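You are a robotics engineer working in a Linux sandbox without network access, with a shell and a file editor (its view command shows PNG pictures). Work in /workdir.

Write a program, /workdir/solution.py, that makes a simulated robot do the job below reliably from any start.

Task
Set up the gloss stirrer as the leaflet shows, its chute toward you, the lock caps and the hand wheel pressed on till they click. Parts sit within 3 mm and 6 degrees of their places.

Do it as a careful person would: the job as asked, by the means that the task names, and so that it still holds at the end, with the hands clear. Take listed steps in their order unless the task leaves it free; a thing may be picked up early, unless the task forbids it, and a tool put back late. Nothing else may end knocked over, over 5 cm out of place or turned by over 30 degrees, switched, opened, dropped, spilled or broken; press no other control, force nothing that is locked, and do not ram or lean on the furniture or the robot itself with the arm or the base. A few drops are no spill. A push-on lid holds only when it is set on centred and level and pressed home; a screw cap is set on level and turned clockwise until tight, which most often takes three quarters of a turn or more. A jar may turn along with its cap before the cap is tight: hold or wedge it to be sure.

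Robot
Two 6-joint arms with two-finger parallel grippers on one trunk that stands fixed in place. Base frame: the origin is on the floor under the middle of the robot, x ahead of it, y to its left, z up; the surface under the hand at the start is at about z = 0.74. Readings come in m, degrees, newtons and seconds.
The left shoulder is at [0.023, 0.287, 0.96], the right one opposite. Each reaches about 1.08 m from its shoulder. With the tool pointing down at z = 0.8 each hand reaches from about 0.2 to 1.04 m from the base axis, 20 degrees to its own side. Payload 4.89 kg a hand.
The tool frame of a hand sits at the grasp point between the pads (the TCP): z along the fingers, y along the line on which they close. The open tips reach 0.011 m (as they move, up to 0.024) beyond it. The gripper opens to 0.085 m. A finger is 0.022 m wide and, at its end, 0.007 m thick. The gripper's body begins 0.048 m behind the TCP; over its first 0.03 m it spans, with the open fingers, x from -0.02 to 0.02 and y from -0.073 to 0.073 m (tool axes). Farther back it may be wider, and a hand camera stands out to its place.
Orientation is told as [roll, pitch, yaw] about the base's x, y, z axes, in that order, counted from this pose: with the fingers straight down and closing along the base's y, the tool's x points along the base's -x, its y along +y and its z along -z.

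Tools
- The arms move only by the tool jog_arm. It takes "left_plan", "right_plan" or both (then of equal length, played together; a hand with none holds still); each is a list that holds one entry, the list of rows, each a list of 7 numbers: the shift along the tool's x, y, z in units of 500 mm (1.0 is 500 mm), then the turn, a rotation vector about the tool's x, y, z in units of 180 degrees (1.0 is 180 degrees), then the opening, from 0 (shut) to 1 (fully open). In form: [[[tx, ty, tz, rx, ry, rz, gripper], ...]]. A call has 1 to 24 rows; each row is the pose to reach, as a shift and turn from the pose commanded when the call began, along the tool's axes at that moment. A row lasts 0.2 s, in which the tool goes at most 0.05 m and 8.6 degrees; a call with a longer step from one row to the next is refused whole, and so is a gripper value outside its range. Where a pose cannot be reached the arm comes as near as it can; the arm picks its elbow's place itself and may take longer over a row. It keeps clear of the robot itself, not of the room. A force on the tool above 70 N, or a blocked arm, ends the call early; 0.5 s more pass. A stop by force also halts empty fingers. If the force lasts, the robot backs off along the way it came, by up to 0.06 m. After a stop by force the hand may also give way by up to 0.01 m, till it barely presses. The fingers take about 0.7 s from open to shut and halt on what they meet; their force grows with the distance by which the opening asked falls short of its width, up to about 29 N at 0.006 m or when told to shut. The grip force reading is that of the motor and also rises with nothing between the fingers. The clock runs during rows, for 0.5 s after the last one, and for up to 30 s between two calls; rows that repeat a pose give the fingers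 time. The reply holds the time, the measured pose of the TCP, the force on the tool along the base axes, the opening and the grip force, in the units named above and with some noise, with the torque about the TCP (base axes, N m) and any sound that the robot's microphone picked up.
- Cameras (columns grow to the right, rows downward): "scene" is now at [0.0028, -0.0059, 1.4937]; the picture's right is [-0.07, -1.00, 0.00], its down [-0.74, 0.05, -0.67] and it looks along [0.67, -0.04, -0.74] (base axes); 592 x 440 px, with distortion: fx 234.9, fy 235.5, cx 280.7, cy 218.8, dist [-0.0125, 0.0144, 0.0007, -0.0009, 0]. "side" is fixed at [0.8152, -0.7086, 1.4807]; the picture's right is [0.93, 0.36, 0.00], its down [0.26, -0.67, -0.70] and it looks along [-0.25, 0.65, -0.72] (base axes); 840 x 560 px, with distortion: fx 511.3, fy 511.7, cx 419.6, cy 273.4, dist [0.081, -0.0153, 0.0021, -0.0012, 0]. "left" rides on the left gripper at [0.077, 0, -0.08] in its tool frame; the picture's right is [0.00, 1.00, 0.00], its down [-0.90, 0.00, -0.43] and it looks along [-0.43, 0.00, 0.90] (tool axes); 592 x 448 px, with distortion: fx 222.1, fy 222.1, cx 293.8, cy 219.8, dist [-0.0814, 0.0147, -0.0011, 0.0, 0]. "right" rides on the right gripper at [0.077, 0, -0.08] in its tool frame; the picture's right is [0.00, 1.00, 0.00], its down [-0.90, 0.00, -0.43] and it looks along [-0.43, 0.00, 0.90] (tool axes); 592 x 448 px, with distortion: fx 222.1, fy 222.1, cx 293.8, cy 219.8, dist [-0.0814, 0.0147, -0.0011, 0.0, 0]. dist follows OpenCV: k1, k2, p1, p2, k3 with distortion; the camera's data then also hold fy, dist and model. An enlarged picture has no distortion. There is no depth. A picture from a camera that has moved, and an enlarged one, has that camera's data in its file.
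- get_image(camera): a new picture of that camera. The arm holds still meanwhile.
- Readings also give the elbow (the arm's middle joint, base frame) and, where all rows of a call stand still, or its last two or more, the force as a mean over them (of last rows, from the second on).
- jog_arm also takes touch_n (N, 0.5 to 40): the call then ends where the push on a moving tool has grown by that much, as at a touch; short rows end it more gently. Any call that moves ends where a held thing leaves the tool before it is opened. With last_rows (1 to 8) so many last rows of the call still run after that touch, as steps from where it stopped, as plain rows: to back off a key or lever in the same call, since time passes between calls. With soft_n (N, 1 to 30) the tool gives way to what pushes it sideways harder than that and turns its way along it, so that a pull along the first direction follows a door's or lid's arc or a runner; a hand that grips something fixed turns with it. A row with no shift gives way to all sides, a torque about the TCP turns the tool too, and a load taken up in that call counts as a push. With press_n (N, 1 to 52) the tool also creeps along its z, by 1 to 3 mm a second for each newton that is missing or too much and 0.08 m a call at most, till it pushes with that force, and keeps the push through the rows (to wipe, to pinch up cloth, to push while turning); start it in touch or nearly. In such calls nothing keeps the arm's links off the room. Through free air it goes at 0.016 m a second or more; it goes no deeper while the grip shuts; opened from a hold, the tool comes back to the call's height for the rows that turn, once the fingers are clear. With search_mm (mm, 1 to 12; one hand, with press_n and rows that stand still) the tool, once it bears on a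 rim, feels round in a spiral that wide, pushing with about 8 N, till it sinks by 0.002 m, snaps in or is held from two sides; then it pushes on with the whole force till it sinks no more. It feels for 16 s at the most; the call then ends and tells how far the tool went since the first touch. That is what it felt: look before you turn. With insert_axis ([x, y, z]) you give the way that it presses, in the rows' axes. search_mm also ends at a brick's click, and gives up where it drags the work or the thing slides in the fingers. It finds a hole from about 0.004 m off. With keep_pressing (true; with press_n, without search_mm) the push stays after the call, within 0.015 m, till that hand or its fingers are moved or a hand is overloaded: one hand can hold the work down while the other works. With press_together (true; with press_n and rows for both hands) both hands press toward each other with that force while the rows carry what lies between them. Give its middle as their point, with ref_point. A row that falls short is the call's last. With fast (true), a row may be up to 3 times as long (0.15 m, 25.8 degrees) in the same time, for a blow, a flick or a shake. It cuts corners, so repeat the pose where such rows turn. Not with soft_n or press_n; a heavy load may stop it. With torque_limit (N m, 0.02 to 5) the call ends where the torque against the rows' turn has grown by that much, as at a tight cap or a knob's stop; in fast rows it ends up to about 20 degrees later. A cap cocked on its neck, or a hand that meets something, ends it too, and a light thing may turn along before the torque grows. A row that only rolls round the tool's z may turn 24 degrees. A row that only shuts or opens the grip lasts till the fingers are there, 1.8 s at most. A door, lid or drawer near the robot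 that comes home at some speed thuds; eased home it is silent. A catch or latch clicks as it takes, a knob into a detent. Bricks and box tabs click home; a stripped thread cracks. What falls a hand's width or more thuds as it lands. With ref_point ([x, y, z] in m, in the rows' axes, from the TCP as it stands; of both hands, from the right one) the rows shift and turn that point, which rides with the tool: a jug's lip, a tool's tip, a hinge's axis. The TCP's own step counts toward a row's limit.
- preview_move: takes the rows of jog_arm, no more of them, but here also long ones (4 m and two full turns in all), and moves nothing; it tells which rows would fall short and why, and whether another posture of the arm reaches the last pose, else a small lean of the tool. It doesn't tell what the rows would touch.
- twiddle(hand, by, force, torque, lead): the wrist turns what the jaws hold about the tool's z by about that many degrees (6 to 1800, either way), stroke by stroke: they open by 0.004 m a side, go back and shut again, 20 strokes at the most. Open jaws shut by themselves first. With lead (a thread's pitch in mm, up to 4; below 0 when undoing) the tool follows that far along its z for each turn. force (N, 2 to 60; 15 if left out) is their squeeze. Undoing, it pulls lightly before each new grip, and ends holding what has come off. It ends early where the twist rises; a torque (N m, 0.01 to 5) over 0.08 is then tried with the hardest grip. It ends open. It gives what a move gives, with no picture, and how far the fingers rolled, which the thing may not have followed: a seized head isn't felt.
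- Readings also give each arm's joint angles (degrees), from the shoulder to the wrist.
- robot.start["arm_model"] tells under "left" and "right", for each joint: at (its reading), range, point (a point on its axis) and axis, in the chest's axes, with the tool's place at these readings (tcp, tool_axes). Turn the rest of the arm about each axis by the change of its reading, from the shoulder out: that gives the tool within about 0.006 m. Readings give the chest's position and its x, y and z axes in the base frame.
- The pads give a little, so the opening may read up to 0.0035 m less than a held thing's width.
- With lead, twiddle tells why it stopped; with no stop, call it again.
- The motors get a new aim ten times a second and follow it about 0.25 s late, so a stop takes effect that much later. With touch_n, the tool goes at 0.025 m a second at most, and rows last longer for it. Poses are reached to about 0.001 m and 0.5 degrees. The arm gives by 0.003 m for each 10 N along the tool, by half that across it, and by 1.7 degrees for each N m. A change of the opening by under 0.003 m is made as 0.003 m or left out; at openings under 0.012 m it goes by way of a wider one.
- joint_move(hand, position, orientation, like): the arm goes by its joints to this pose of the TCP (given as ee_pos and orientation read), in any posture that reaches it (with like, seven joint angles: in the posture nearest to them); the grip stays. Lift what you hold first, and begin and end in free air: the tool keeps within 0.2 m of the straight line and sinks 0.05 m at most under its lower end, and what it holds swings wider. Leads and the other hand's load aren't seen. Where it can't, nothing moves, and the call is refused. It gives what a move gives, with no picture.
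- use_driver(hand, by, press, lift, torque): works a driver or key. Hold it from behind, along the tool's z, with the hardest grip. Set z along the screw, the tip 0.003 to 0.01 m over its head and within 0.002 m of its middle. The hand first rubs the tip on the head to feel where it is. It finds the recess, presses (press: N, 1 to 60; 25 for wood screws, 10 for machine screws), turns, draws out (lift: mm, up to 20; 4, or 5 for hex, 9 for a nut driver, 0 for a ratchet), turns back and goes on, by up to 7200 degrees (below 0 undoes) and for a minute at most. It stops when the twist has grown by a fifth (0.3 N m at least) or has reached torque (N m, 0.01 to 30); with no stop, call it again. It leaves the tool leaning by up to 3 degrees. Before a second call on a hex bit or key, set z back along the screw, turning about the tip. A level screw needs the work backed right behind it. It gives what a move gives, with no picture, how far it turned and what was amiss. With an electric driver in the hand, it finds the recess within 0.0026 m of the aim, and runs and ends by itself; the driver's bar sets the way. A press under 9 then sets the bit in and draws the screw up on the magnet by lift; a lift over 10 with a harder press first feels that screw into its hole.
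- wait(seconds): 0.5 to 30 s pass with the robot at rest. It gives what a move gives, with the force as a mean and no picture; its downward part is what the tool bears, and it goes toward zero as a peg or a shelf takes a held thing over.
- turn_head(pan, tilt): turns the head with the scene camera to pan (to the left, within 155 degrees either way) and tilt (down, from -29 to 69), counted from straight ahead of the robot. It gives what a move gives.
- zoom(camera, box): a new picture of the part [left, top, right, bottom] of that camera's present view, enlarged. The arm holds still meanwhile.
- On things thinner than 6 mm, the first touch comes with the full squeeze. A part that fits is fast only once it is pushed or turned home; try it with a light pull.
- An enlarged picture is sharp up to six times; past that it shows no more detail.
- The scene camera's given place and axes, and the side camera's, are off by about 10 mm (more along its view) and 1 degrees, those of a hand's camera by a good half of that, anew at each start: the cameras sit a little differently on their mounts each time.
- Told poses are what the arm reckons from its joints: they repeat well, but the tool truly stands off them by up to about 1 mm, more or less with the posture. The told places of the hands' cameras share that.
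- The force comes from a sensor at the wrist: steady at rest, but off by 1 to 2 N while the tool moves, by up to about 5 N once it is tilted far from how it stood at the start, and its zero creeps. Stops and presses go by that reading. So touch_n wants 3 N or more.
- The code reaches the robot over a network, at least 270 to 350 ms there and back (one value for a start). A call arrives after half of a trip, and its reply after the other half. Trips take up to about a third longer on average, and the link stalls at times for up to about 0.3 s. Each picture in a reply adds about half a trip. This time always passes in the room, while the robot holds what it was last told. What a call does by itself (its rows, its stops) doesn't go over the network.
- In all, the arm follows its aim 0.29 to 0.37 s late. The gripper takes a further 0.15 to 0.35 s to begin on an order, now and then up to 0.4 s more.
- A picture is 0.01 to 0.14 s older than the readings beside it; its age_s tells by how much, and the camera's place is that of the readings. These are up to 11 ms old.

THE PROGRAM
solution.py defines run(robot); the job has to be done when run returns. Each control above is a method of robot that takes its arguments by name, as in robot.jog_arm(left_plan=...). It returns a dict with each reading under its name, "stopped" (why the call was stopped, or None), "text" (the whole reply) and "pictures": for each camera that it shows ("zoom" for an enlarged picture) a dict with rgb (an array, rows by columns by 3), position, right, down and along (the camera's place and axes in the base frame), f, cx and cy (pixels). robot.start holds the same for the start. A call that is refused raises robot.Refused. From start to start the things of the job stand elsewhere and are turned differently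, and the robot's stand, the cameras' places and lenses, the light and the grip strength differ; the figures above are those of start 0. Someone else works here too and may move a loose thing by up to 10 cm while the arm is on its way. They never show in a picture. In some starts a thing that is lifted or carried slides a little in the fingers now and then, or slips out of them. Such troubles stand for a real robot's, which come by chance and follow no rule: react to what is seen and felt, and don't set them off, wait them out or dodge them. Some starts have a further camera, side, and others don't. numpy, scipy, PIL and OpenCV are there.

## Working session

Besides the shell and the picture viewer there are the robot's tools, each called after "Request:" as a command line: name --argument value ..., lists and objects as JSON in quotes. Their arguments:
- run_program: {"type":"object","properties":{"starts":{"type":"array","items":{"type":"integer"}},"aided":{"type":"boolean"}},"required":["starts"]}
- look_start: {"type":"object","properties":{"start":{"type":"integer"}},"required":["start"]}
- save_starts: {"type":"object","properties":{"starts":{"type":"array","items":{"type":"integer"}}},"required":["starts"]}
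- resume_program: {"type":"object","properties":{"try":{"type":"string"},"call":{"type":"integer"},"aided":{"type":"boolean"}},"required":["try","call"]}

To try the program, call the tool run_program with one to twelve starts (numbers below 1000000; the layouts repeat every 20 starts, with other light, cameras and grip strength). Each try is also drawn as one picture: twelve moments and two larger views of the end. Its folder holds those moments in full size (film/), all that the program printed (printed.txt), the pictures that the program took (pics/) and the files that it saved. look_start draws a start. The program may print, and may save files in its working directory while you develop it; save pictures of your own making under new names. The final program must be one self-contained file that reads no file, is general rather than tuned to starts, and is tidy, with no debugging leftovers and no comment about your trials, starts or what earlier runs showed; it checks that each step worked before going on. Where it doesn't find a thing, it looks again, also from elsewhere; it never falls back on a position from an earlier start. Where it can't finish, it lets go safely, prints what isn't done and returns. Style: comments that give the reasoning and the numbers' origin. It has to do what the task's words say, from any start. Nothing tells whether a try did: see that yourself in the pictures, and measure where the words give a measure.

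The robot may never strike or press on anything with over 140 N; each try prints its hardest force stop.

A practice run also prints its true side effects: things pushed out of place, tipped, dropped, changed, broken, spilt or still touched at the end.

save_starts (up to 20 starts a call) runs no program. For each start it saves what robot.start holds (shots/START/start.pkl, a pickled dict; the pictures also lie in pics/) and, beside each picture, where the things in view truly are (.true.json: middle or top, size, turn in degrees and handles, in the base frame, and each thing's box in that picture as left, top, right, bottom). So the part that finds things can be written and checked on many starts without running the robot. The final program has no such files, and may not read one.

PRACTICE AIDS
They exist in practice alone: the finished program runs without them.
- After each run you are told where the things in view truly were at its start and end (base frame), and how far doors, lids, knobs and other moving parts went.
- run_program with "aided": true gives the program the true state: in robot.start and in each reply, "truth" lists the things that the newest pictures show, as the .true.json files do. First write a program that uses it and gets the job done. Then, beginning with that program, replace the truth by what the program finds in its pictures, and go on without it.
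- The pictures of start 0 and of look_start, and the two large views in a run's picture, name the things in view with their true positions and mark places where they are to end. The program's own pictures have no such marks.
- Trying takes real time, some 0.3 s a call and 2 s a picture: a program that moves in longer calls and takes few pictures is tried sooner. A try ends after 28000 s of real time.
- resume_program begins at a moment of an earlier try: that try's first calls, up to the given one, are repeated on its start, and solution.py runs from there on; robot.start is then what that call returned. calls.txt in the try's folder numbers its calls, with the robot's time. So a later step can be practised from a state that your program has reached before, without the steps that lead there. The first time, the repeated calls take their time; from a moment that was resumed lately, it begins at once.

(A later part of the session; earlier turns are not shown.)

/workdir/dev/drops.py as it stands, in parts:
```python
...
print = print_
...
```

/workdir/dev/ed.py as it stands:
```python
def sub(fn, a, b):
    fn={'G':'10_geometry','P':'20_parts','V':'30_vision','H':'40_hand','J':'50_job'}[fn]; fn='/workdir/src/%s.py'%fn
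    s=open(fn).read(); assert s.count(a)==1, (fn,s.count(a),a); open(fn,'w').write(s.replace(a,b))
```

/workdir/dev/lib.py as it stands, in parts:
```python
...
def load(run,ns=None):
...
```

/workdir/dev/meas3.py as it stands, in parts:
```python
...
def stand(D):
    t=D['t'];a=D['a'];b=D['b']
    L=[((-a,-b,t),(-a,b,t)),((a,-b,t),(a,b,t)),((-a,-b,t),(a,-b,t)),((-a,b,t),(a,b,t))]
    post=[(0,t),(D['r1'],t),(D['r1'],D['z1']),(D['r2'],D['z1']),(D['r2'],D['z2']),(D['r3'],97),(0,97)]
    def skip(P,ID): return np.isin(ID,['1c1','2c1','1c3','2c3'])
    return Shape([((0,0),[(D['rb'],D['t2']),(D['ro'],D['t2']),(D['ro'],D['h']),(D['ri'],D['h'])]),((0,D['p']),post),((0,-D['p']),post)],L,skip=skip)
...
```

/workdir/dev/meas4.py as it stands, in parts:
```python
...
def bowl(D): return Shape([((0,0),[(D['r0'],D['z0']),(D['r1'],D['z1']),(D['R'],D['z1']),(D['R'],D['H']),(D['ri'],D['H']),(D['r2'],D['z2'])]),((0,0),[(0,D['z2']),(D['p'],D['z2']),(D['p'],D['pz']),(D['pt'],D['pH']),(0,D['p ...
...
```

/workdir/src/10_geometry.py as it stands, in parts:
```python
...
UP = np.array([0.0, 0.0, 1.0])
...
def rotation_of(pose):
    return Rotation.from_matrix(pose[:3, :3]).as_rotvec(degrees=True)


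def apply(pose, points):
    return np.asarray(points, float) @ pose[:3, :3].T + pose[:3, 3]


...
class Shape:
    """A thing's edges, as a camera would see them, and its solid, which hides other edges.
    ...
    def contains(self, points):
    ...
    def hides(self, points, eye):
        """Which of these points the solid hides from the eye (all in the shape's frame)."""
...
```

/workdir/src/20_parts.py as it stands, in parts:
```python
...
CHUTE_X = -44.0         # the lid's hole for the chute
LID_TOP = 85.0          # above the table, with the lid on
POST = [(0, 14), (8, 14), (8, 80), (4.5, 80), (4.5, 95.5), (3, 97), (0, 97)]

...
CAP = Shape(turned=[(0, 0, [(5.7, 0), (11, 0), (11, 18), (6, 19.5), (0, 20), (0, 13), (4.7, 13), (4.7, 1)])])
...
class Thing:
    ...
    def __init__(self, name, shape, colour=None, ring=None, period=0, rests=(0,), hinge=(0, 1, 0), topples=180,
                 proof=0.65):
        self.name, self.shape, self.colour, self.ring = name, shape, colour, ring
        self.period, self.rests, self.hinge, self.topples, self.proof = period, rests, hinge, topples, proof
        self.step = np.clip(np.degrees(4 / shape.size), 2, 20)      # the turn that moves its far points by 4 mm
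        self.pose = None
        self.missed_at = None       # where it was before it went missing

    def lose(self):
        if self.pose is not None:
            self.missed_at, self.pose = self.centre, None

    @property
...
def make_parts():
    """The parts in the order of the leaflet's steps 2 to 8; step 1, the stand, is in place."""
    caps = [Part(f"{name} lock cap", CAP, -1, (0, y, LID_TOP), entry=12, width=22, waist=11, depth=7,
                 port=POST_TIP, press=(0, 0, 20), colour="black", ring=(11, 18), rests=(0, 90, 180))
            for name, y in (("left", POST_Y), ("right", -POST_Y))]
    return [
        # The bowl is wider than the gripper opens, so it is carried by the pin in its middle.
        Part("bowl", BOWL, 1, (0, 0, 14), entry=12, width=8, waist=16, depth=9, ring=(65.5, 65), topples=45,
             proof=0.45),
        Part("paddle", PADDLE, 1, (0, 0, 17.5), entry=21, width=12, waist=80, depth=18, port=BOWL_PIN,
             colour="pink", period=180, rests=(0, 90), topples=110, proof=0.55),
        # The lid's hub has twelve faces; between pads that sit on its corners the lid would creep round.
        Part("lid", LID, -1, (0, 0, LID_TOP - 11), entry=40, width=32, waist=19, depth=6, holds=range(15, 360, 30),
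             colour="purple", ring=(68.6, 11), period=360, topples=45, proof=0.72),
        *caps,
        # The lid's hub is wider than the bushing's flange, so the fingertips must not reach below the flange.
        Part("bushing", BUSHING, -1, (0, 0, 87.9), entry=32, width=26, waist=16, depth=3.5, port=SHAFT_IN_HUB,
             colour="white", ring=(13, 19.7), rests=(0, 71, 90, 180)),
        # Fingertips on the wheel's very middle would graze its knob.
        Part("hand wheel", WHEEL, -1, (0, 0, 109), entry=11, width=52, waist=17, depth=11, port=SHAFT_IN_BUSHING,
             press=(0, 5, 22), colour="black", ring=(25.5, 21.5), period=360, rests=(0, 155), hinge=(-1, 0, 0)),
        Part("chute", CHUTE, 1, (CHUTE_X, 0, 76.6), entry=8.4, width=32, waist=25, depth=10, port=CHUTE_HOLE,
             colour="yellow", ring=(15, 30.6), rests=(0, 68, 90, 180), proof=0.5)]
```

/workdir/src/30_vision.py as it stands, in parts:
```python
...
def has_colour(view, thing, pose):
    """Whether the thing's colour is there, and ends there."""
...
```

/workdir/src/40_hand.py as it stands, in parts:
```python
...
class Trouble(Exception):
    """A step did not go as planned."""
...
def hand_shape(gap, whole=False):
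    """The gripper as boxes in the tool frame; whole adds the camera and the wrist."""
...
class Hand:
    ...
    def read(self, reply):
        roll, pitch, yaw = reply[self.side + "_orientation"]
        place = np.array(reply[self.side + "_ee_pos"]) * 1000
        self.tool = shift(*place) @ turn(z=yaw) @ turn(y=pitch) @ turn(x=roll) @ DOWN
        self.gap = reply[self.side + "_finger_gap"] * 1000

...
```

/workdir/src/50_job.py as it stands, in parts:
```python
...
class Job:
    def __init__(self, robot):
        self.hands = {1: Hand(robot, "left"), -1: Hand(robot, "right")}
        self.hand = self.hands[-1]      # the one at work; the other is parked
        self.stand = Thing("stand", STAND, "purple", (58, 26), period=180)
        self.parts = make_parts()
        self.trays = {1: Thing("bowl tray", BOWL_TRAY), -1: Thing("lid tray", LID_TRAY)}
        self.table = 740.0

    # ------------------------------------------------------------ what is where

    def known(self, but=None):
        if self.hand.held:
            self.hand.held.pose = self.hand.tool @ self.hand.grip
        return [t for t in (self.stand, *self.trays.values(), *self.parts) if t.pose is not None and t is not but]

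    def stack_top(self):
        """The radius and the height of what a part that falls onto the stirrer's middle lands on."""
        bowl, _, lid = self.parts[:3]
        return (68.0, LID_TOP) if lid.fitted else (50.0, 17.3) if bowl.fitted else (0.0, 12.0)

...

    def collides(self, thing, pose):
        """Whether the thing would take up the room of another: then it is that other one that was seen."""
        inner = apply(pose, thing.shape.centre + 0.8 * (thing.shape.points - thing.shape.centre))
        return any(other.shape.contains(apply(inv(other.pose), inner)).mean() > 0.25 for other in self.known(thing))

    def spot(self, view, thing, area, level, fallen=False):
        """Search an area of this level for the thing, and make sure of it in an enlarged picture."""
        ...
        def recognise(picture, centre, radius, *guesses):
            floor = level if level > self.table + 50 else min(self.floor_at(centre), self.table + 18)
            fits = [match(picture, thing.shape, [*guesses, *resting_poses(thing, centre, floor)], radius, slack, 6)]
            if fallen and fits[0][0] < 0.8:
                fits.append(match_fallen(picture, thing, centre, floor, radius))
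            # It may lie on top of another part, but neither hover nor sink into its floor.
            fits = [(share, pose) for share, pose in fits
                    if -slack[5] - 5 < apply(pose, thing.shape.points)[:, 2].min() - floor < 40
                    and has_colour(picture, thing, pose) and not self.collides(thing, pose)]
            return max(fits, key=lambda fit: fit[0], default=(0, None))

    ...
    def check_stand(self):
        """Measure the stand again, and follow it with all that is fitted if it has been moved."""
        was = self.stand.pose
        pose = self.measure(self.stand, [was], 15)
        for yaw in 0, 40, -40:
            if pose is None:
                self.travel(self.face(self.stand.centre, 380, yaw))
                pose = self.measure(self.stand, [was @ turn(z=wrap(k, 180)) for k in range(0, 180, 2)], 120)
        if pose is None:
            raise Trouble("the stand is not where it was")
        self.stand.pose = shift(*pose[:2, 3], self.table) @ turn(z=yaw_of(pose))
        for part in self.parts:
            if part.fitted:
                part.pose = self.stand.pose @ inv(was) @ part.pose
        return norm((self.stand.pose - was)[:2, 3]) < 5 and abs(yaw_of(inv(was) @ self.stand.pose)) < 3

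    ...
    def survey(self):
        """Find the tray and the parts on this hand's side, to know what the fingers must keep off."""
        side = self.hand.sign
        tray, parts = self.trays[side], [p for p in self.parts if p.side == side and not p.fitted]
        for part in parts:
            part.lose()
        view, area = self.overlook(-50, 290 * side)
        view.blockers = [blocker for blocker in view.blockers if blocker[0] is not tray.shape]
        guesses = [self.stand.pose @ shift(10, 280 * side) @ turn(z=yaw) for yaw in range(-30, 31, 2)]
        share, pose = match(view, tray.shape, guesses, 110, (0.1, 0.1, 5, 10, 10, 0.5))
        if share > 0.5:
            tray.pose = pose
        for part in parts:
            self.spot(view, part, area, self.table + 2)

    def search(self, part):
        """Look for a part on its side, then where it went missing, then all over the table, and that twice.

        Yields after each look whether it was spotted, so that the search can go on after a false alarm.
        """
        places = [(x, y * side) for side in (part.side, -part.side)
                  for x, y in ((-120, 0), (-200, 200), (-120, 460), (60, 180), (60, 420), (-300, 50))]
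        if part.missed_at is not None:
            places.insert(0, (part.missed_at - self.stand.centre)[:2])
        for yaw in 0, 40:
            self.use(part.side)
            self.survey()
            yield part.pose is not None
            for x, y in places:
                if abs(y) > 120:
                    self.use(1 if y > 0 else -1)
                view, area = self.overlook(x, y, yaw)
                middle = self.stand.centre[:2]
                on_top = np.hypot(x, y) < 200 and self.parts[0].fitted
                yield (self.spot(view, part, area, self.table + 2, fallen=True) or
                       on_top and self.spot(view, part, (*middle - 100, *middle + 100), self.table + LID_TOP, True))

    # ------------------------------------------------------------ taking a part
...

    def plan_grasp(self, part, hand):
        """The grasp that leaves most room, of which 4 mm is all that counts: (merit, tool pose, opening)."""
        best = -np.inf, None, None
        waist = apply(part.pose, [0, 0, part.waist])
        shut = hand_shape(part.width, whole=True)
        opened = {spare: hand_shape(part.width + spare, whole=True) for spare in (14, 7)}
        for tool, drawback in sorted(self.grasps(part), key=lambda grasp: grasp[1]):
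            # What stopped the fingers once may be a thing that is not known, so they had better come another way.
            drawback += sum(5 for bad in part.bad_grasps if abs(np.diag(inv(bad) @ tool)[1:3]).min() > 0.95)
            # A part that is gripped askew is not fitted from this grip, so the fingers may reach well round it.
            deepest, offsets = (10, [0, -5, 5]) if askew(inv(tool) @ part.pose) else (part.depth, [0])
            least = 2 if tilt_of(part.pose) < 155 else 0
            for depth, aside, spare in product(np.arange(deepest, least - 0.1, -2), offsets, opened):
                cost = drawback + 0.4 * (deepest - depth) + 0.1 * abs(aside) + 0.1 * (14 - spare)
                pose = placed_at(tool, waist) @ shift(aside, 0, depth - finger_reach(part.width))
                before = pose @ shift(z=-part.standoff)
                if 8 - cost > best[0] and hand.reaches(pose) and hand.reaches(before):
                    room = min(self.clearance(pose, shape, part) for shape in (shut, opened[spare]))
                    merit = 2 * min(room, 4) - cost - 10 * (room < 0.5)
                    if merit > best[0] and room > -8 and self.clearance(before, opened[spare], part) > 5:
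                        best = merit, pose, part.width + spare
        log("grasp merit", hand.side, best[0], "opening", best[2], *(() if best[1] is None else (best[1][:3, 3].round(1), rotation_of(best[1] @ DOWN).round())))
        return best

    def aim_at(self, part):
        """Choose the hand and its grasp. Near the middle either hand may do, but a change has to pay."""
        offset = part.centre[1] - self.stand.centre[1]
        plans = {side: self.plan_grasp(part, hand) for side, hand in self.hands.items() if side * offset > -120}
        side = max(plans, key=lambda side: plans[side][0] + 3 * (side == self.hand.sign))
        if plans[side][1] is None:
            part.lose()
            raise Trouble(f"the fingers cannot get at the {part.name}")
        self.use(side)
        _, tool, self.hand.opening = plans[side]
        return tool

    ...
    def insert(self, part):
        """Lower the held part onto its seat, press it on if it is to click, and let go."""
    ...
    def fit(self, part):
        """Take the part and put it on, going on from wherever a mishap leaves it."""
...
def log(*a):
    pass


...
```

View /tmp/a.png

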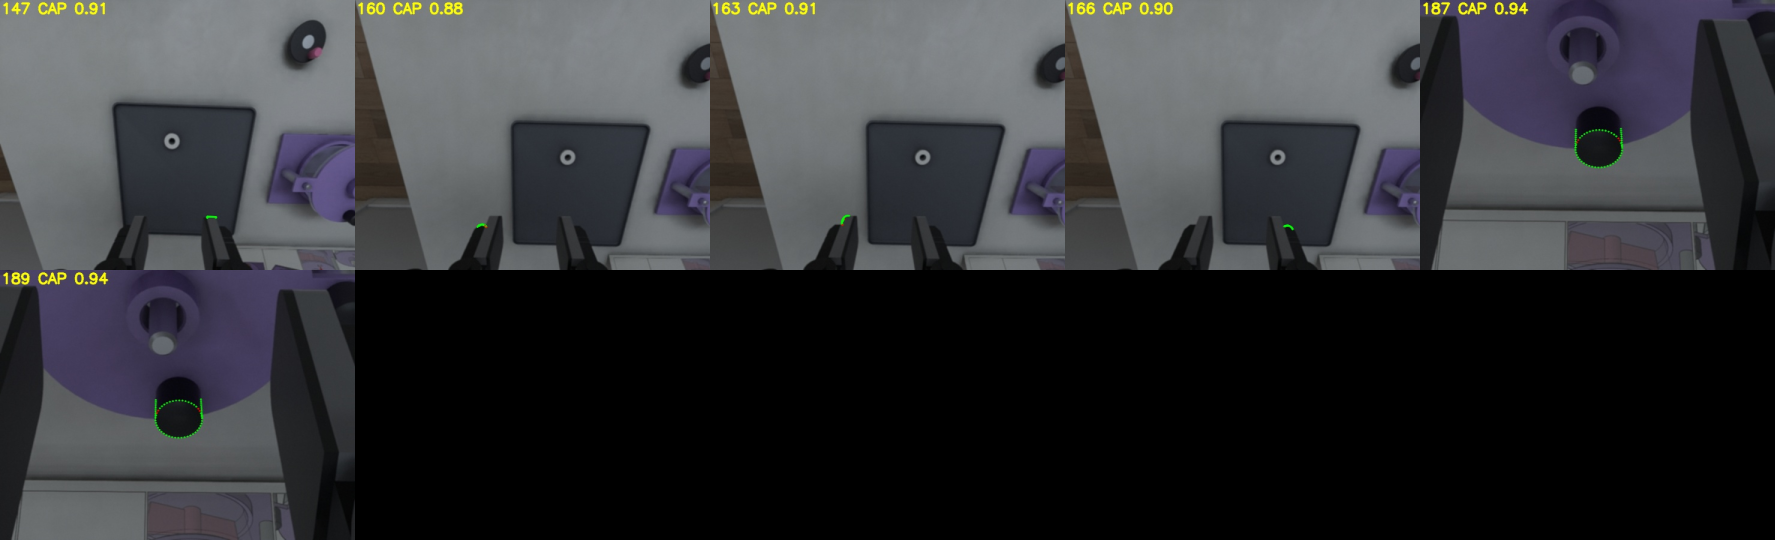

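```bash
cd /workdir && cp -r src /tmp/src_v3 && cat > /tmp/e1.py <<'E'
exec(open('/workdir/dev/ed.py').read())
sub('P', '''LID_TOP = 85.0          # above the table, with the lid on
''', '''LID_FOOT = 74.0         # above the table, with the lid on
LID_TOP = 85.0
''')
sub('P', '(0, 0, LID_TOP - 11), entry=40', '(0, 0, LID_FOOT), entry=40')
sub('J', '''    def collides(self, thing, pose):
        """Whether the thing would take up the room of another: then it is that other one that was seen."""
        inner = apply(pose, thing.shape.centre + 0.8 * (thing.shape.points - thing.shape.centre))
        return any(other.shape.contains(apply(inv(other.pose), inner)).mean() > 0.25 for other in self.known(thing))
''', '''    def plausible(self, view, thing, pose, floor, sinks):
        """Whether what was fitted can be the thing, given that a fit may sink this far into its floor."""
        points, centre = apply(pose, thing.shape.points), apply(pose, thing.shape.centre)
        rise = points[:, 2].min() - floor
        inner = centre + 0.8 * (points - centre) + max(-rise, 0) * UP
        to_tool = inv(self.hand.tool)
        return (-sinks < rise < 40      # it may lie on top of another part, but does not hover
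                and has_colour(view, thing, pose)
                # What takes up the room of another thing is that other thing.
                and all(t.shape.contains(apply(inv(t.pose), inner)).mean() < 0.25 for t in self.known(thing))
                # What is mostly behind a finger is that finger's corner.
                and hand_shape(self.hand.gap).hides(apply(to_tool, points), apply(to_tool, view.eye)).mean() < 0.45)
''')
sub('J', '''            # It may lie on top of another part, but neither hover nor sink into its floor.
            fits = [(share, pose) for share, pose in fits
                    if -slack[5] - 5 < apply(pose, thing.shape.points)[:, 2].min() - floor < 40
                    and has_colour(picture, thing, pose) and not self.collides(thing, pose)]
''', '''            fits = [fit for fit in fits if self.plausible(picture, thing, fit[1], floor, slack[5] + 5)]
''')
sub('J', '''                middle = self.stand.centre[:2]
                on_top = np.hypot(x, y) < 200 and self.parts[0].fitted
                yield (self.spot(view, part, area, self.table + 2, fallen=True) or
                       on_top and self.spot(view, part, (*middle - 100, *middle + 100), self.table + LID_TOP, True))
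''', '''                found = self.spot(view, part, area, self.table + 2, fallen=True)
                if not found and np.hypot(x, y) < 200 and self.bowl.fitted:     # it may lie on top of the stirrer
                    middle, top = self.stand.centre[:2], LID_TOP if self.lid.fitted else LID_FOOT
                    found = self.spot(view, part, (*middle - 100, *middle + 100), self.table + top, fallen=True)
                yield found
''')
sub('J', '''        self.parts = make_parts()
''', '''        self.parts = make_parts()
        self.bowl, _, self.lid = self.parts[:3]
''')
sub('J', '''        bowl, _, lid = self.parts[:3]
        return (68.0, LID_TOP) if lid.fitted else (50.0, 17.3) if bowl.fitted else (0.0, 12.0)''',
'''        return (68.0, LID_TOP) if self.lid.fitted else (50.0, 17.3) if self.bowl.fitted else (0.0, 12.0)''')
E
python3 /tmp/e1.py; cat > /tmp/t1.py <<'E'
exec(open('/workdir/dev/lib.py').read())
R=load('020_start67',{147,160,163,166,168,187,189,197})
cap=make_parts()[3]
for n,r in R.items():
    v=r['v']; P=r['fit']; pts=apply(P,CAP.points); c=apply(P,CAP.centre)
    rise=pts[:,2].min()-825
    inner=c+0.8*(pts-c)+(max(-rise,0) if n>180 else 0)*UP
    hs,hp=v.blockers[-1]
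    print(n,max(round(s.contains(apply(inv(p),inner)).mean(),2) for s,p in v.blockers), hs.hides(apply(inv(hp),pts),apply(inv(hp),v.eye)).mean())
E
python3 /tmp/t1.py; ./build.sh dev/hook.py dev/drops.py; cat dev/dsum.sh dev/sum.sh
```

```text
147 0.0 0.8995433789954338
160 0.0 0.6666666666666666
163 0.0 0.8721461187214612
166 0.0 0.7123287671232876
168 0.0 0.7442922374429224
187 0.0 0.0
189 0.0 0.0
197 0.0 0.0
1522 solution.py
#!/bin/bash
for d in /workdir/runs/$1*; do echo "== $(basename $d)"; grep -E '^(DROP|FITTED|FAILED|PRINT|TRUTH|put_down|Traceback)' $d/log.txt | sed -E 's/PRINT Trying again, as //; s/the (left|right) hand did not get where it should: /!/; /!emulated/d; s/ +/ /g; s/\. / /g; s/TRUTH [a-z ]+/@/; s/; the commanded.*//' | uniq -c | sed -E 's/^ +1 //; s/^ +([0-9]+) /\1x /' | tr '\n' ';' | sed -E 's/;(DROP)/\n\1/g' | cut -c1-${2:-420}; echo; done
#!/bin/bash
# brief digest of a run's log
for d in /workdir/runs/$1*; do echo "== $(basename $d)"; grep -E '^(pick|put_down|find|back_off|press_home|TROUBLE|touch|after|seated)|heard|NOT PINNED' $d/log.txt | sed -E 's/^ +c[0-9]+ .*(heard: [a-z ,]+).*/<\1>/; s/^pick /\n/; s/ +/ /g; s/after //; s/touch at/T/' | tr '\n' ';' | sed 's/;;/\n/g' | cut -c1-${2:-420}; echo; done
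```

Request:
run_program --starts '[20,69,67,2,15,28]' --aided true

```text
start 20: the program ran to its end; ended at 1089 s after 397 calls; force stops 0; side effects: none; picture: runs/021_start20/film.png
truly, at the start (base frame, m): stirrer bowl middle [0.774, 0.276, 0.777], turned -88.0 degrees; stirring paddle middle [0.641, 0.231, 0.795], turned -88.0 degrees; stirrer lid middle [0.755, -0.309, 0.757], turned -92.0 degrees; shaft bushing middle [0.627, -0.326, 0.754], turned -92.0 degrees; glitter chute middle [0.601, 0.313, 0.759], turned 93.0 degrees; lock cap middle [0.602, -0.39, 0.754], turned -92.0 degrees; lock cap middle [0.654, -0.391, 0.754], turned -92.0 degrees; hand wheel middle [0.511, -0.21, 0.76], turned 57.0 degrees; stirrer lid tray middle [0.703, -0.308, 0.746], turned -92.0 degrees; stirrer stand middle [0.688, -0.04, 0.789], turned -90.0 degrees; bowl tray middle [0.724, 0.274, 0.751], turned -88.0 degrees
truly, at the end (base frame, m): stirrer bowl middle [0.687, -0.04, 0.787], turned -86.0 degrees; stirring paddle middle [0.688, -0.04, 0.809], turned 90.0 degrees; stirrer lid middle [0.688, -0.04, 0.827], turned -90.0 degrees; shaft bushing middle [0.688, -0.04, 0.838], turned -95.0 degrees; glitter chute middle [0.644, -0.041, 0.832], turned 164.0 degrees; lock cap middle [0.688, -0.123, 0.835], turned -95.0 degrees; lock cap middle [0.688, 0.043, 0.835], turned -95.0 degrees; hand wheel middle [0.688, -0.04, 0.869], turned -90.0 degrees; dishtowel middle [0.724, 0.576, 0.759], its own corners [[0.697, 0.661, 0.743], [0.618, 0.503, 0.743], [0.812, 0.485, 0.743], [0.76, 0.712, 0.743]], 31% lying open; stirrer lid tray middle [0.703, -0.308, 0.746], turned -92.0 degrees

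start 69: the program ran to its end; ended at 2248 s after 603 calls; force stops 0; side effects: none; picture: runs/021_start69/film.png
truly, at the start (base frame, m): stirrer bowl middle [0.719, 0.293, 0.777], turned -84.0 degrees; stirring paddle middle [0.589, 0.239, 0.795], turned -84.0 degrees; stirrer lid middle [0.76, -0.26, 0.757], turned -90.0 degrees; shaft bushing middle [0.633, -0.28, 0.754], turned -90.0 degrees; glitter chute middle [0.702, 0.398, 0.757], turned 177.0 degrees; lock cap middle [0.61, -0.345, 0.754], turned -90.0 degrees; lock cap middle [0.662, -0.345, 0.754], turned -90.0 degrees; hand wheel middle [0.486, -0.144, 0.76], turned 58.0 degrees; stirrer lid tray middle [0.708, -0.26, 0.746], turned -90.0 degrees; bowl tray middle [0.67, 0.288, 0.751], turned -84.0 degrees; stirrer stand middle [0.688, 0.01, 0.789], turned -90.0 degrees; dishtowel middle [0.724, 0.626, 0.759], its own corners [[0.697, 0.711, 0.743], [0.617, 0.553, 0.743], [0.812, 0.535, 0.743], [0.76, 0.762, 0.743]], 31% lying open
truly, at the end (base frame, m): stirrer bowl middle [0.688, 0.01, 0.787], turned -84.0 degrees; stirring paddle middle [0.689, 0.011, 0.809], turned -88.0 degrees; stirrer lid middle [0.688, 0.01, 0.827], turned -90.0 degrees; shaft bushing middle [0.688, 0.011, 0.838], turned -89.0 degrees; glitter chute middle [0.644, 0.011, 0.832], turned -74.0 degrees; lock cap middle [0.688, -0.073, 0.835], turned -90.0 degrees; lock cap middle [0.688, 0.093, 0.835], turned 68.0 degrees; hand wheel middle [0.689, 0.011, 0.869], turned -90.0 degrees; bowl tray middle [0.67, 0.288, 0.751], turned -84.0 degrees; dishtowel middle [0.724, 0.626, 0.759], its own corners [[0.697, 0.711, 0.743], [0.617, 0.553, 0.743], [0.812, 0.535, 0.743], [0.76, 0.762, 0.743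]], 31% lying open

start 67: the program ran to its end; ended at 1121 s after 394 calls; force stops 0; side effects: none; picture: runs/021_start67/film.png
truly, at the start (base frame, m): stirrer bowl middle [0.769, 0.219, 0.777], turned -84.0 degrees; stirring paddle middle [0.639, 0.165, 0.795], turned -84.0 degrees; stirrer lid middle [0.811, -0.322, 0.757], turned -91.0 degrees; shaft bushing middle [0.683, -0.34, 0.754], turned -91.0 degrees; glitter chute middle [0.701, 0.352, 0.753], turned -111.0 degrees; lock cap middle [0.659, -0.405, 0.754], turned -91.0 degrees; lock cap middle [0.711, -0.406, 0.754], turned -91.0 degrees; hand wheel middle [0.536, -0.14, 0.76], turned 29.0 degrees; stirrer lid tray middle [0.759, -0.321, 0.746], turned -91.0 degrees; bowl tray middle [0.719, 0.214, 0.751], turned -84.0 degrees; stirrer stand middle [0.738, -0.04, 0.789], turned -90.0 degrees
truly, at the end (base frame, m): stirrer bowl middle [0.738, -0.04, 0.787], turned 3.0 degrees; stirring paddle middle [0.738, -0.04, 0.809], turned -90.0 degrees; stirrer lid middle [0.738, -0.04, 0.827], turned -90.0 degrees; shaft bushing middle [0.738, -0.04, 0.838], turned -35.0 degrees; glitter chute middle [0.694, -0.04, 0.832], turned 132.0 degrees; lock cap middle [0.738, -0.123, 0.835], turned -13.0 degrees; lock cap middle [0.738, 0.043, 0.835], turned -93.0 degrees; hand wheel middle [0.738, -0.04, 0.869], turned -90.0 degrees

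start 2: the program ran to its end; ended at 545 s after 206 calls; force stops 0; side effects: none; picture: runs/021_start2/film.png
truly, at the start (base frame, m): stirrer bowl middle [0.718, 0.265, 0.777], turned -91.0 degrees; stirring paddle middle [0.582, 0.227, 0.795], turned -91.0 degrees; stirrer lid middle [0.715, -0.252, 0.757], turned -84.0 degrees; shaft bushing middle [0.591, -0.286, 0.754], turned -84.0 degrees; glitter chute middle [0.553, 0.335, 0.757], turned 70.0 degrees; lock cap middle [0.575, -0.353, 0.754], turned -84.0 degrees; lock cap middle [0.627, -0.347, 0.754], turned -84.0 degrees; hand wheel middle [0.427, -0.145, 0.76], turned 71.0 degrees; bowl tray middle [0.668, 0.265, 0.751], turned -91.0 degrees; stirrer lid tray middle [0.663, -0.258, 0.746], turned -84.0 degrees; stirrer stand middle [0.638, 0.01, 0.789], turned -90.0 degrees; dishtowel middle [0.674, 0.626, 0.759], its own corners [[0.647, 0.711, 0.743], [0.568, 0.553, 0.743], [0.762, 0.535, 0.743], [0.71, 0.762, 0.743]], 31% lying open
truly, at the end (base frame, m): stirrer bowl middle [0.638, 0.009, 0.787], turned -119.0 degrees; stirring paddle middle [0.638, 0.009, 0.809], turned -89.0 degrees; stirrer lid middle [0.638, 0.01, 0.827], turned -90.0 degrees; shaft bushing middle [0.591, -0.286, 0.754], turned -84.0 degrees; glitter chute middle [0.553, 0.335, 0.757], turned 70.0 degrees; lock cap middle [0.638, 0.093, 0.835], turned -83.0 degrees; lock cap middle [0.741, 0.124, 0.751], turned 137.0 degrees; hand wheel middle [0.427, -0.145, 0.76], turned 71.0 degrees; dishtowel middle [0.674, 0.626, 0.759], its own corners [[0.647, 0.711, 0.743], [0.568, 0.553, 0.743], [0.762, 0.535, 0.743], [0.71, 0.762, 0.743]], 31% lying open; bowl tray middle [0.668, 0.265, 0.751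], turned -91.0 degrees; stirrer lid tray middle [0.663, -0.258, 0.746], turned -84.0 degrees

start 15: the program ran to its end; ended at 968 s after 392 calls; force stops 0; side effects: stirrer paddle was dropped, not set down; stirrer bowl was dropped, not set down; stirrer lid was dropped, not set down; picture: runs/021_start15/film.png
truly, at the start (base frame, m): stirrer bowl middle [0.658, 0.355, 0.777], turned -85.0 degrees; stirring paddle middle [0.527, 0.303, 0.795], turned -85.0 degrees; stirrer lid middle [0.664, -0.201, 0.757], turned -89.0 degrees; shaft bushing middle [0.537, -0.222, 0.754], turned -89.0 degrees; glitter chute middle [0.502, 0.256, 0.757], turned -141.0 degrees; lock cap middle [0.514, -0.287, 0.754], turned -89.0 degrees; lock cap middle [0.566, -0.287, 0.754], turned -89.0 degrees; hand wheel middle [0.376, -0.114, 0.76], turned 116.0 degrees; bowl tray middle [0.609, 0.351, 0.751], turned -85.0 degrees; stirrer lid tray middle [0.612, -0.201, 0.746], turned -89.0 degrees; stirrer stand middle [0.588, 0.06, 0.789], turned -90.0 degrees; stirrer leaflet middle [0.881, 0.075, 0.873], turned -93.0 degrees; dishtowel middle [0.624, 0.676, 0.759], its own corners [[0.597, 0.761, 0.743], [0.518, 0.603, 0.743], [0.712, 0.585, 0.743], [0.66, 0.812, 0.743]], 31% lying open
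truly, at the end (base frame, m): stirrer bowl middle [0.588, 0.061, 0.787], turned -82.0 degrees; stirring paddle middle [0.588, 0.061, 0.809], turned -89.0 degrees; stirrer lid middle [0.588, 0.06, 0.827], turned -90.0 degrees; shaft bushing middle [0.588, 0.061, 0.838], turned -66.0 degrees; glitter chute middle [0.545, 0.061, 0.832], turned 164.0 degrees; lock cap middle [0.588, -0.023, 0.835], turned -89.0 degrees; lock cap middle [0.588, 0.143, 0.835], turned -106.0 degrees; hand wheel middle [0.588, 0.061, 0.869], turned -90.0 degrees; bowl tray middle [0.609, 0.351, 0.751], turned -85.0 degrees; dishtowel middle [0.624, 0.676, 0.759], its own corners [[0.597, 0.761, 0.743], [0.518, 0.603, 0.743], [0.712, 0.585, 0.743], [0.66, 0.812, 0.743]], 31% lying open; stirrer lid tray middle [0.612, -0.201, 0.746], turned -89.0 degrees

start 28: the program ran to its end; ended at 900 s after 360 calls; force stops 0; side effects: none; picture: runs/021_start28/film.png
truly, at the start (base frame, m): stirrer bowl middle [0.614, 0.237, 0.777], turned -94.0 degrees; stirring paddle middle [0.477, 0.206, 0.795], turned -94.0 degrees; stirrer lid middle [0.656, -0.327, 0.757], turned -96.0 degrees; shaft bushing middle [0.528, -0.334, 0.754], turned -96.0 degrees; glitter chute middle [0.573, 0.381, 0.755], turned -19.0 degrees; lock cap middle [0.498, -0.397, 0.754], turned -96.0 degrees; lock cap middle [0.55, -0.402, 0.754], turned -96.0 degrees; hand wheel middle [0.363, -0.233, 0.76], turned 31.0 degrees; bowl tray middle [0.564, 0.24, 0.751], turned -94.0 degrees; stirrer lid tray middle [0.604, -0.322, 0.746], turned -96.0 degrees; stirrer stand middle [0.588, -0.04, 0.789], turned -90.0 degrees
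truly, at the end (base frame, m): stirrer bowl middle [0.589, -0.041, 0.787], turned -93.0 degrees; stirring paddle middle [0.589, -0.041, 0.809], turned -89.0 degrees; stirrer lid middle [0.588, -0.041, 0.827], turned -90.0 degrees; shaft bushing middle [0.589, -0.041, 0.838], turned -101.0 degrees; glitter chute middle [0.545, -0.041, 0.832], turned -57.0 degrees; lock cap middle [0.588, -0.124, 0.835], turned -58.0 degrees; lock cap middle [0.587, 0.042, 0.835], turned -106.0 degrees; hand wheel middle [0.589, -0.041, 0.869], turned -88.0 degrees; dishtowel middle [0.624, 0.576, 0.759], its own corners [[0.597, 0.661, 0.743], [0.518, 0.503, 0.743], [0.712, 0.485, 0.743], [0.66, 0.712, 0.743]], 31% lying open; stirrer lid tray middle [0.604, -0.322, 0.746], turned -96.0 degrees; bowl tray middle [0.564, 0.24, 0.751], turned -94.0 degrees
```

```bash
cd /workdir; dev/dsum.sh 021 360
```

```text
== 021_start15
DROP bowl [662 207 864.];@[662 248 783.] tilt 7;FITTED bowl c35
DROP paddle [650 86 863.];@[690 228 757.] tilt 80;put_down c95;@[686 241 787.] tilt 64;@[623 318 795.] tilt 0;FITTED paddle c57
DROP lid [664 -82 879.];@[ 667 -112 762.] tilt 5;FITTED lid c39;the fingers missed the left lock cap.;@[ 514 -287 754.] tilt 0;@[ 623 -277 754.] tilt 0
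DROP left lock cap [ 622 -277 880.];FITTED left lock cap c59
DROP right lock cap [640 -74 878.];@[ 612 -122 754.] tilt 0;@[588 143 835.] tilt 0;FITTED right lock cap c36
DROP bushing [ 535 -222 863.];@[ 537 -223 754.] tilt 0;FITTED bushing c31
DROP hand wheel [505 31 879.];@[500 19 761.] tilt 4;FITTED hand wheel c35;put_down c338
DROP chute [510 255 868.];@[532 238 757.] tilt 68;put_down c352;@[531 249 807.] tilt 68;@[618 355 757.] tilt 66;put_down c365;@[619 365 809.] tilt 66;@[618 352 759.] tilt 0;FITTED chute c61;PRINT The stirrer is set up.;

== 021_start2
DROP bowl [716 45 866.];@[750 84 781.] tilt 9;FITTED bowl c38;FITTED paddle c17
DROP lid [712 -68 880.];@[734 -83 766.] tilt 1;FITTED lid c42
DROP left lock cap [693 -3 879.];@[ 575 -353 754.] tilt 0;@[741 124 751.] tilt 90;FITTED left lock cap c39;@[638 93 835.] tilt 0;FAILED right lock cap look budget;PRINT Giving up, as look budget.;PRINT Not fitted: right lock cap, bushing, hand wheel, chute.;

== 021_start20
DROP bowl [772 138 865.];@[775 200 781.] tilt 5;@[778 250 777.] tilt 0;FITTED bowl c38
DROP paddle [769 -43 866.];@[833 -36 749.] tilt 90;put_down c112;@[833 -35 801.] tilt 91;@[495 -54 749.] tilt 90;put_down c128;@[506 -73 796.] tilt 90;@[486 -41 791.] tilt 0;FITTED paddle c76
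DROP lid [715 -31 879.];@[818 -12 760.] tilt 7;FITTED lid c41
DROP left lock cap [ 674 -315 880.];@[ 602 -390 754.] tilt 0;@[ 671 -330 754.] tilt 0;FITTED left lock cap c41
DROP right lock cap [ 737 -171 879.];@[ 710 -217 754.] tilt 0;@[688 43 835.] tilt 0;FITTED right lock cap c39
DROP bushing [ 688 -201 879.];@[ 675 -228 754.] tilt 0;FITTED bushing c32
DROP hand wheel [ 709 -117 880.];@[ 810 -173 760.] tilt 0;FITTED hand wheel c40
DROP chute [709 6 910.];@[808 278 757.] tilt 66;put_down c368;@[807 289 807.] tilt 66;@[736 276 759.] tilt 0;FITTED chute c51;PRINT The stirrer is set up.;

== 021_start28
DROP bowl [640 97 864.];@[637 120 784.] tilt 9;FITTED bowl c34
DROP paddle [477 204 858.];@[477 206 795.] tilt 0;FITTED paddle c32
DROP lid [659 -79 880.];@[ 682 -129 762.] tilt 9;FITTED lid c38
DROP left lock cap [ 549 -403 880.];@[ 498 -397 754.] tilt 0;@[ 551 -402 754.] tilt 0;FITTED left lock cap c38
DROP right lock cap [ 587 -123 880.];@[ 622 -123 764.] tilt 0;@[588 43 835.] tilt 0;put_down c206;@[ 632 -133 803.] tilt 0;@[ 615 -288 754.] tilt 0;FITTED right lock cap c53
DROP bushing [ 527 -335 863.];@[ 530 -335 754.] tilt 0;FITTED bushing c36
DROP hand wheel [ 389 -219 880.];@[ 297 -270 763.] tilt 43;put_down c291;@[ 302 -259 818.] tilt 43;@[ 613 -327 764.] tilt 0;FITTED hand wheel c53
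DROP chute [594 187 909.];@[592 224 759.] tilt 0;FITTED chute c37;PRINT The stirrer is set up.;

== 021_start67
DROP bowl [766 -40 866.];@[825 -42 790.] tilt 24;put_down c67;@[823 -45 897.] tilt 24;@[764 217 777.] tilt 0;FITTED bowl c53
DROP paddle [786 -11 864.];@[736 -54 797.] tilt 65;put_down c116;@[737 -54 854.] tilt 64;@[729 216 795.] tilt 0;FITTED paddle c51
DROP lid [807 -49 879.];@[856 -99 761.] tilt 8;FITTED lid c37
DROP left lock cap [ 725 -336 879.];@[ 659 -405 754.] tilt 0;@[ 720 -364 754.] tilt 0;FITTED left lock cap c38
DROP right lock cap [ 793 -148 879.];@[ 788 -156 750.] tilt 0;@[738 43 835.] tilt 0;FITTED right lock cap c36
DROP bushing [786 -96 880.];@[ 808 -170 752.] tilt 70;put_down c279;@[ 812 -178 793.] tilt 70;@[ 768 -326 754.] tilt 0;FITTED bushing c54;FITTED hand wheel c23;put_down c338
DROP chute [759 24 907.];@[634 180 757.] tilt 68;put_down c366;@[633 180 809.] tilt 67;@[729 216 759.] tilt 0;FITTED chute c63;PRINT The stirrer is set up.;

== 021_start69
DROP bowl [747 112 864.];@[738 160 784.] tilt 11;FITTED bowl c39
DROP paddle [713 11 865.];@[684 13 787.] tilt 119;the fingers met something on the way down to the paddle.;put_down c111;@[683 13 875.] tilt 119;@[681 230 753.] tilt 90;2x the paddle is not seen clearly enough to grip it.;put_down c252;@[680 231 805.] tilt 90;@[679 311 753.] tilt 90;put_down c268;@[679 333 801.] tilt 90;@[682 256 795.] tilt 0;FITTED paddle c
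DROP lid [697 8 879.];@[824 -25 757.] tilt 4;FITTED lid c44
DROP left lock cap [736 -45 878.];@[ 610 -345 754.] tilt 0;@[739 -62 764.] tilt 180;put_down c363;@[756 -71 803.] tilt 180;@[ 753 -258 755.] tilt 90;put_down c377;@[ 754 -240 795.] tilt 90;@[ 752 -259 754.] tilt 0;FITTED left lock cap c71
DROP right lock cap [ 611 -344 773.];@[688 93 835.] tilt 0;FITTED right lock cap c37
DROP bushing [ 692 -154 879.];@[ 625 -369 754.] tilt 0;FITTED bushing c33
DROP hand wheel [ 590 -108 879.];@[467 -61 766.] tilt 90;put_down c508;@[444 -73 822.] tilt 90;@[ 717 -262 764.] tilt 0;FITTED hand wheel c62;put_down c550
DROP chute [699 152 908.];@[692 188 757.] tilt 66;put_down c575;@[691 199 807.] tilt 66;@[679 290 759.] tilt 0;FITTED chute c61;PRINT The stirrer is set up.;
```

```bash
cd /workdir && awk '/put_down c111/,/put_down c252/' runs/021_start69/log.txt | grep -v "^  c" | cut -c1-130 | head -50; echo; awk '/FITTED left lock cap/,0' runs/021_start2/log.txt | grep -E "overlook|survey|FAILED"
```

```text
put_down c111
TRUTH stirring paddle [683.  13. 875.] tilt 119
 m76 PADDLE 0.81 [725.7  11.2 899.8] tilt 119.8 yaw 177.2 d [-2.46  0.08 -0.39] 0.8s
    pinned by [ 0.57  0.45 -1.76] to [726.29  11.64 898.03]
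pick paddle c118
grasp merit left 7.29 opening 26 [680.3 217.7 813.1] [10. -9. 87.]
TRUTH stirring paddle [681. 230. 753.] tilt 90
 m77 PADDLE 0.75 [682.9 280.8 753.4] tilt 90.0 yaw -98.6 d [ -0.68 -13.8  -28.47] 2.3s
    NOT PINNED
grasp merit left 1.82 opening 26 [679.3 200.9 771.3] [ -0.  -0. -93.]
grasp merit left 1.82 opening 26 [679.3 200.9 771.3] [ -0.  -0. -93.]
 m78 PADDLE 0.6 [682.6 281.8 755.7] tilt 92.0 yaw -100.6 d [-0.27  1.05  0.58] 2.2s
    pinned by [-0.12  0.02 -2.02] to [682.53 281.84 753.66]
grasp merit left 2.3 opening 26 [679.3 206.9 771.6] [ 0.  0. 88.]
grasp merit left 2.3 opening 26 [679.3 206.9 771.6] [ 0.  0. 88.]
 m79 PADDLE 0.79 [682.8 281.3 752.7] tilt 90.4 yaw -98.7 d [ 0.1  -0.55 -1.27] 1.6s
    pinned by [-0.04 -0.33  0.32] to [682.8  280.96 753.02]
grasp merit left 1.59 opening 26 [679.1 201.  771. ] [ -0.  -0. -93.]
grasp merit left 1.59 opening 26 [679.1 201.  771. ] [ -0.  -0. -93.]
 m80 PADDLE 0.65 [682.6 281.7 755.7] tilt 91.9 yaw -100.6 d [-0.15  0.77  0.99] 2.7s
    pinned by [-0.11  0.06 -2.16] to [682.52 281.76 753.52]
grasp merit left 2.1 opening 26 [679.3 206.8 771.4] [ 0.  0. 88.]
grasp merit left 2.1 opening 26 [679.3 206.8 771.4] [ 0.  0. 88.]
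 m81 PADDLE 0.83 [682.9 281.3 752.7] tilt 90.5 yaw -98.3 d [ 0.21 -0.49 -1.23] 1.7s
    pinned by [ 0.   -0.33  0.22] to [682.88 280.92 752.91]
grasp merit left 1.35 opening 26 [679.2 201.  770.8] [ -0.  -0. -93.]
grasp merit left 1.35 opening 26 [679.2 201.  770.8] [ -0.  -0. -93.]
 m82 PADDLE 0.62 [682.6 281.8 755.6] tilt 91.9 yaw -101.0 d [-0.26  0.85  0.99] 2.2s
    pinned by [-0.16  0.04 -2.18] to [682.42 281.79 753.4 ]
grasp merit left 2.19 opening 26 [679.2 206.9 771.3] [ 0.  0. 88.]
grasp merit left 2.19 opening 26 [679.2 206.9 771.3] [ 0.  0. 88.]
 m83 PADDLE 0.77 [682.8 281.6 752.7] tilt 90.6 yaw -98.7 d [ 0.15 -0.16 -1.14] 2.1s
    pinned by [ 0.01 -0.31  0.09] to [682.79 281.31 752.84]
grasp merit left 1.2 opening 26 [679.1 201.4 770.8] [ -0.  -0. -93.]
grasp merit left 1.2 opening 26 [679.1 201.4 770.8] [ -0.  -0. -93.]
 m84 PADDLE 0.64 [682.8 281.6 755.6] tilt 92.0 yaw -101.1 d [0.03 0.32 1.06] 1.4s
    pinned by [-0.19  0.05 -2.22] to [682.65 281.64 753.37]
grasp merit left 1.9 opening 26 [679.4 206.7 771.3] [ 0.  0. 88.]
grasp merit left 1.9 opening 26 [679.4 206.7 771.3] [ 0.  0. 88.]
 m85 PADDLE 0.84 [682.6 281.4 752.6] tilt 90.6 yaw -98.5 d [-0.17 -0.27 -1.26] 1.4s
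    pinned by [ 0.02 -0.34  0.12] to [682.66 281.02 752.74]
grasp merit left 1.01 opening 26 [678.9 201.1 772.7] [ -0.  -0. -93.]
grasp merit left 1.01 opening 26 [678.9 201.1 772.7] [ -0.  -0. -93.]
 m86 PADDLE 0.65 [682.5 281.7 755.5] tilt 92.0 yaw -100.7 d [-0.09  0.69  0.99] 1.5s
    pinned by [-0.13  0.05 -2.26] to [682.4  281.73 753.23]
grasp merit left 2.04 opening 26 [679.2 206.8 771.1] [ 0.  0. 88.]
grasp merit left 2.04 opening 26 [679.2 206.8 771.1] [ 0.  0. 88.]
 m87 PADDLE 0.83 [682.9 281.3 752.9] tilt 90.5 yaw -98.2 d [ 0.34 -0.47 -0.74] 1.4s
    pinned by [ 0.04 -0.21 -0.06] to [682.96 281.04 752.86]
grasp merit left 1.24 opening 26 [679.2 201.1 770.8] [ -0.  -0. -93.]

survey c173
overlook -50 -290 c173
overlook -62.1 -362.95 0 c177
overlook -120 0 0 c180
overlook -200 -200 0 c182
overlook -120 -460 0 c185
overlook 60 -180 0 c188
overlook 60 -420 0 c193
overlook -300 -50 0 c197
overlook -120 0 0 c200
FAILED right lock cap look budget
```

```bash
cd /workdir && cat > /tmp/e2.py <<'E'
exec(open('/workdir/dev/ed.py').read())
sub('P', '''        self.pose = None
        self.missed_at = None       # where it was before it went missing

    def lose(self):
        if self.pose is not None:
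            self.missed_at, self.pose = self.centre, None
''', '''        self.pose = None
''')
sub('J', '''        self.table = 740.0

''', '''        self.table = 740.0
        self.missed_at = None           # where a part last went missing

''')
sub('J', '''    def stack_top(self):''', '''    def lose(self, part):
        self.missed_at, part.pose = part.centre, None

    def stack_top(self):''')
sub('J', '''        for part in parts:
            part.lose()
''', '''        for part in parts:
            part.pose = None
''')
sub('J', '''        """Look for a part on its side, then where it went missing, then all over the table, and that twice.

        Yields after each look whether it was spotted, so that the search can go on after a false alarm.
        """
        places = [(x, y * side) for side in (part.side, -part.side)
                  for x, y in ((-120, 0), (-200, 200), (-120, 460), (60, 180), (60, 420), (-300, 50))]
        if part.missed_at is not None:
            places.insert(0, (part.missed_at - self.stand.centre)[:2])
''', '''        """Look for a part on its side, then all over the table from where it went missing, and that twice.

        Yields after each look whether it was spotted, so that the search can go on after a false alarm.
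        """
        first = np.array([-120, 300 * part.side]) if self.missed_at is None else (self.missed_at - self.stand.centre)[:2]
        places = [first, (-120, 0), (-300, 0), *((x, y * side) for side in (1, -1)
                                                 for x, y in ((-200, 200), (-120, 460), (60, 180), (60, 420)))]
        places.sort(key=lambda place: norm(place - first))
''')
sub('J', '''    def plan_grasp(self, part, hand):''', '''    def plan_grasp(self, part, hand, planned):''')
sub('J', '''            # A part that is gripped askew is not fitted''', '''            # Each look measures a little differently; that must not swing the hand from one grasp to another.
            drawback += 2 * (planned is not None and norm(rotation_of(inv(planned) @ tool)) > 30)
            # A part that is gripped askew is not fitted''')
sub('J', '''    def aim_at(self, part):''', '''    def aim_at(self, part, planned=None):''')
sub('J', '''        plans = {side: self.plan_grasp(part, hand) for side, hand in self.hands.items() if side * offset > -120}''',
'''        plans = {side: self.plan_grasp(part, hand, planned) for side, hand in self.hands.items() if side * offset > -120}''')
sub('J', '''            part.lose()
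            raise Trouble(f"the fingers cannot''', '''            self.lose(part)
            raise Trouble(f"the fingers cannot''')
sub('J', '''                part.lose()
                continue
            part.pose = pose
            tool = self.aim_at(part)''', '''                self.lose(part)
                continue
            part.pose = pose
            tool = self.aim_at(part, planned)''')
sub('J', '''        if pose is None:
            part.lose()
            return False
''', '''        if pose is None:
            part.pose = goal
            self.lose(part)
            return False
''')
sub('J', '''            else:
                part.lose()
''', '''            else:
                self.lose(part)
''')
E
python3 /tmp/e2.py; grep -n "lose" src/*.py
```

```text
src/10_geometry.py:141:        """Points all over the shape, close enough that no finger fits between them."""
src/10_geometry.py:175:            closest = ((self.centre - points) * rays).sum(axis=1)
src/10_geometry.py:176:            near = norm(points + closest[:, None] * rays - self.centre, axis=1) < self.size
src/10_geometry.py:178:            along = (closest[near] - self.size).clip(0)[:, None] + steps
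src/50_job.py:35:    def lose(self, part):
src/50_job.py:112:        """A close look at a thing that should be within radius mm of a guess: its pose, or None.
src/50_job.py:254:        """Tool orientations that close across the part's axis, each with its drawback."""
src/50_job.py:311:            self.lose(part)
src/50_job.py:331:                self.lose(part)
src/50_job.py:493:            self.lose(part)
src/50_job.py:531:                self.lose(part)
```

```bash
cd /workdir && cat > /tmp/e3.py <<'E'
exec(open('/workdir/dev/ed.py').read())
sub('J', '''            part.pose = goal
            self.lose(part)
''', '''            self.lose(part)
''')
sub('J', '''        self.missed_at, part.pose = part.centre, None
''', '''        if part.pose is not None:
            self.missed_at, part.pose = part.centre, None
''')
E
python3 /tmp/e3.py; cat > /tmp/t2.py <<'E'
exec(open('/workdir/dev/lib.py').read())
import re
for d in sorted(glob.glob('/workdir/runs/016*')+glob.glob('/workdir/runs/013*')+glob.glob('/workdir/runs/021*')):
    L=open(d+'/log.txt').read().split('\npick ')[0]
    last=max(int(x) for x in re.findall(r' m(\d+) ',L))
    out=[]
    for r in pickle.load(open(d+'/views.pkl','rb')):
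        if r['n']>last or r['name'] in('STAND','LID_TRAY','BOWL_TRAY') or r['q']<0.6: continue
        s,hp=r['blockers'][-1]; hs=Shape(boxes=s); pts=apply(r['fit'],globals()[r['name']].points)
        h=hs.hides(apply(inv(hp),pts),apply(inv(hp),r['pose'][:3,3])).mean()
        if h>0.02: out.append((r['name'],round(r['q'],2),round(h,2)))
    print(d[-11:],out)
E
python3 /tmp/t2.py
```

```text
013_start21 []
013_start24 []
013_start27 []
013_start28 []
013_start29 []
013_start31 []
013_start35 []
013_start36 []
016_start37 []
016_start38 []
016_start39 []
016_start40 []
016_start50 []
016_start52 []
016_start53 []
021_start15 []
/021_start2 []
021_start20 []
021_start28 []
021_start67 []
021_start69 []
```

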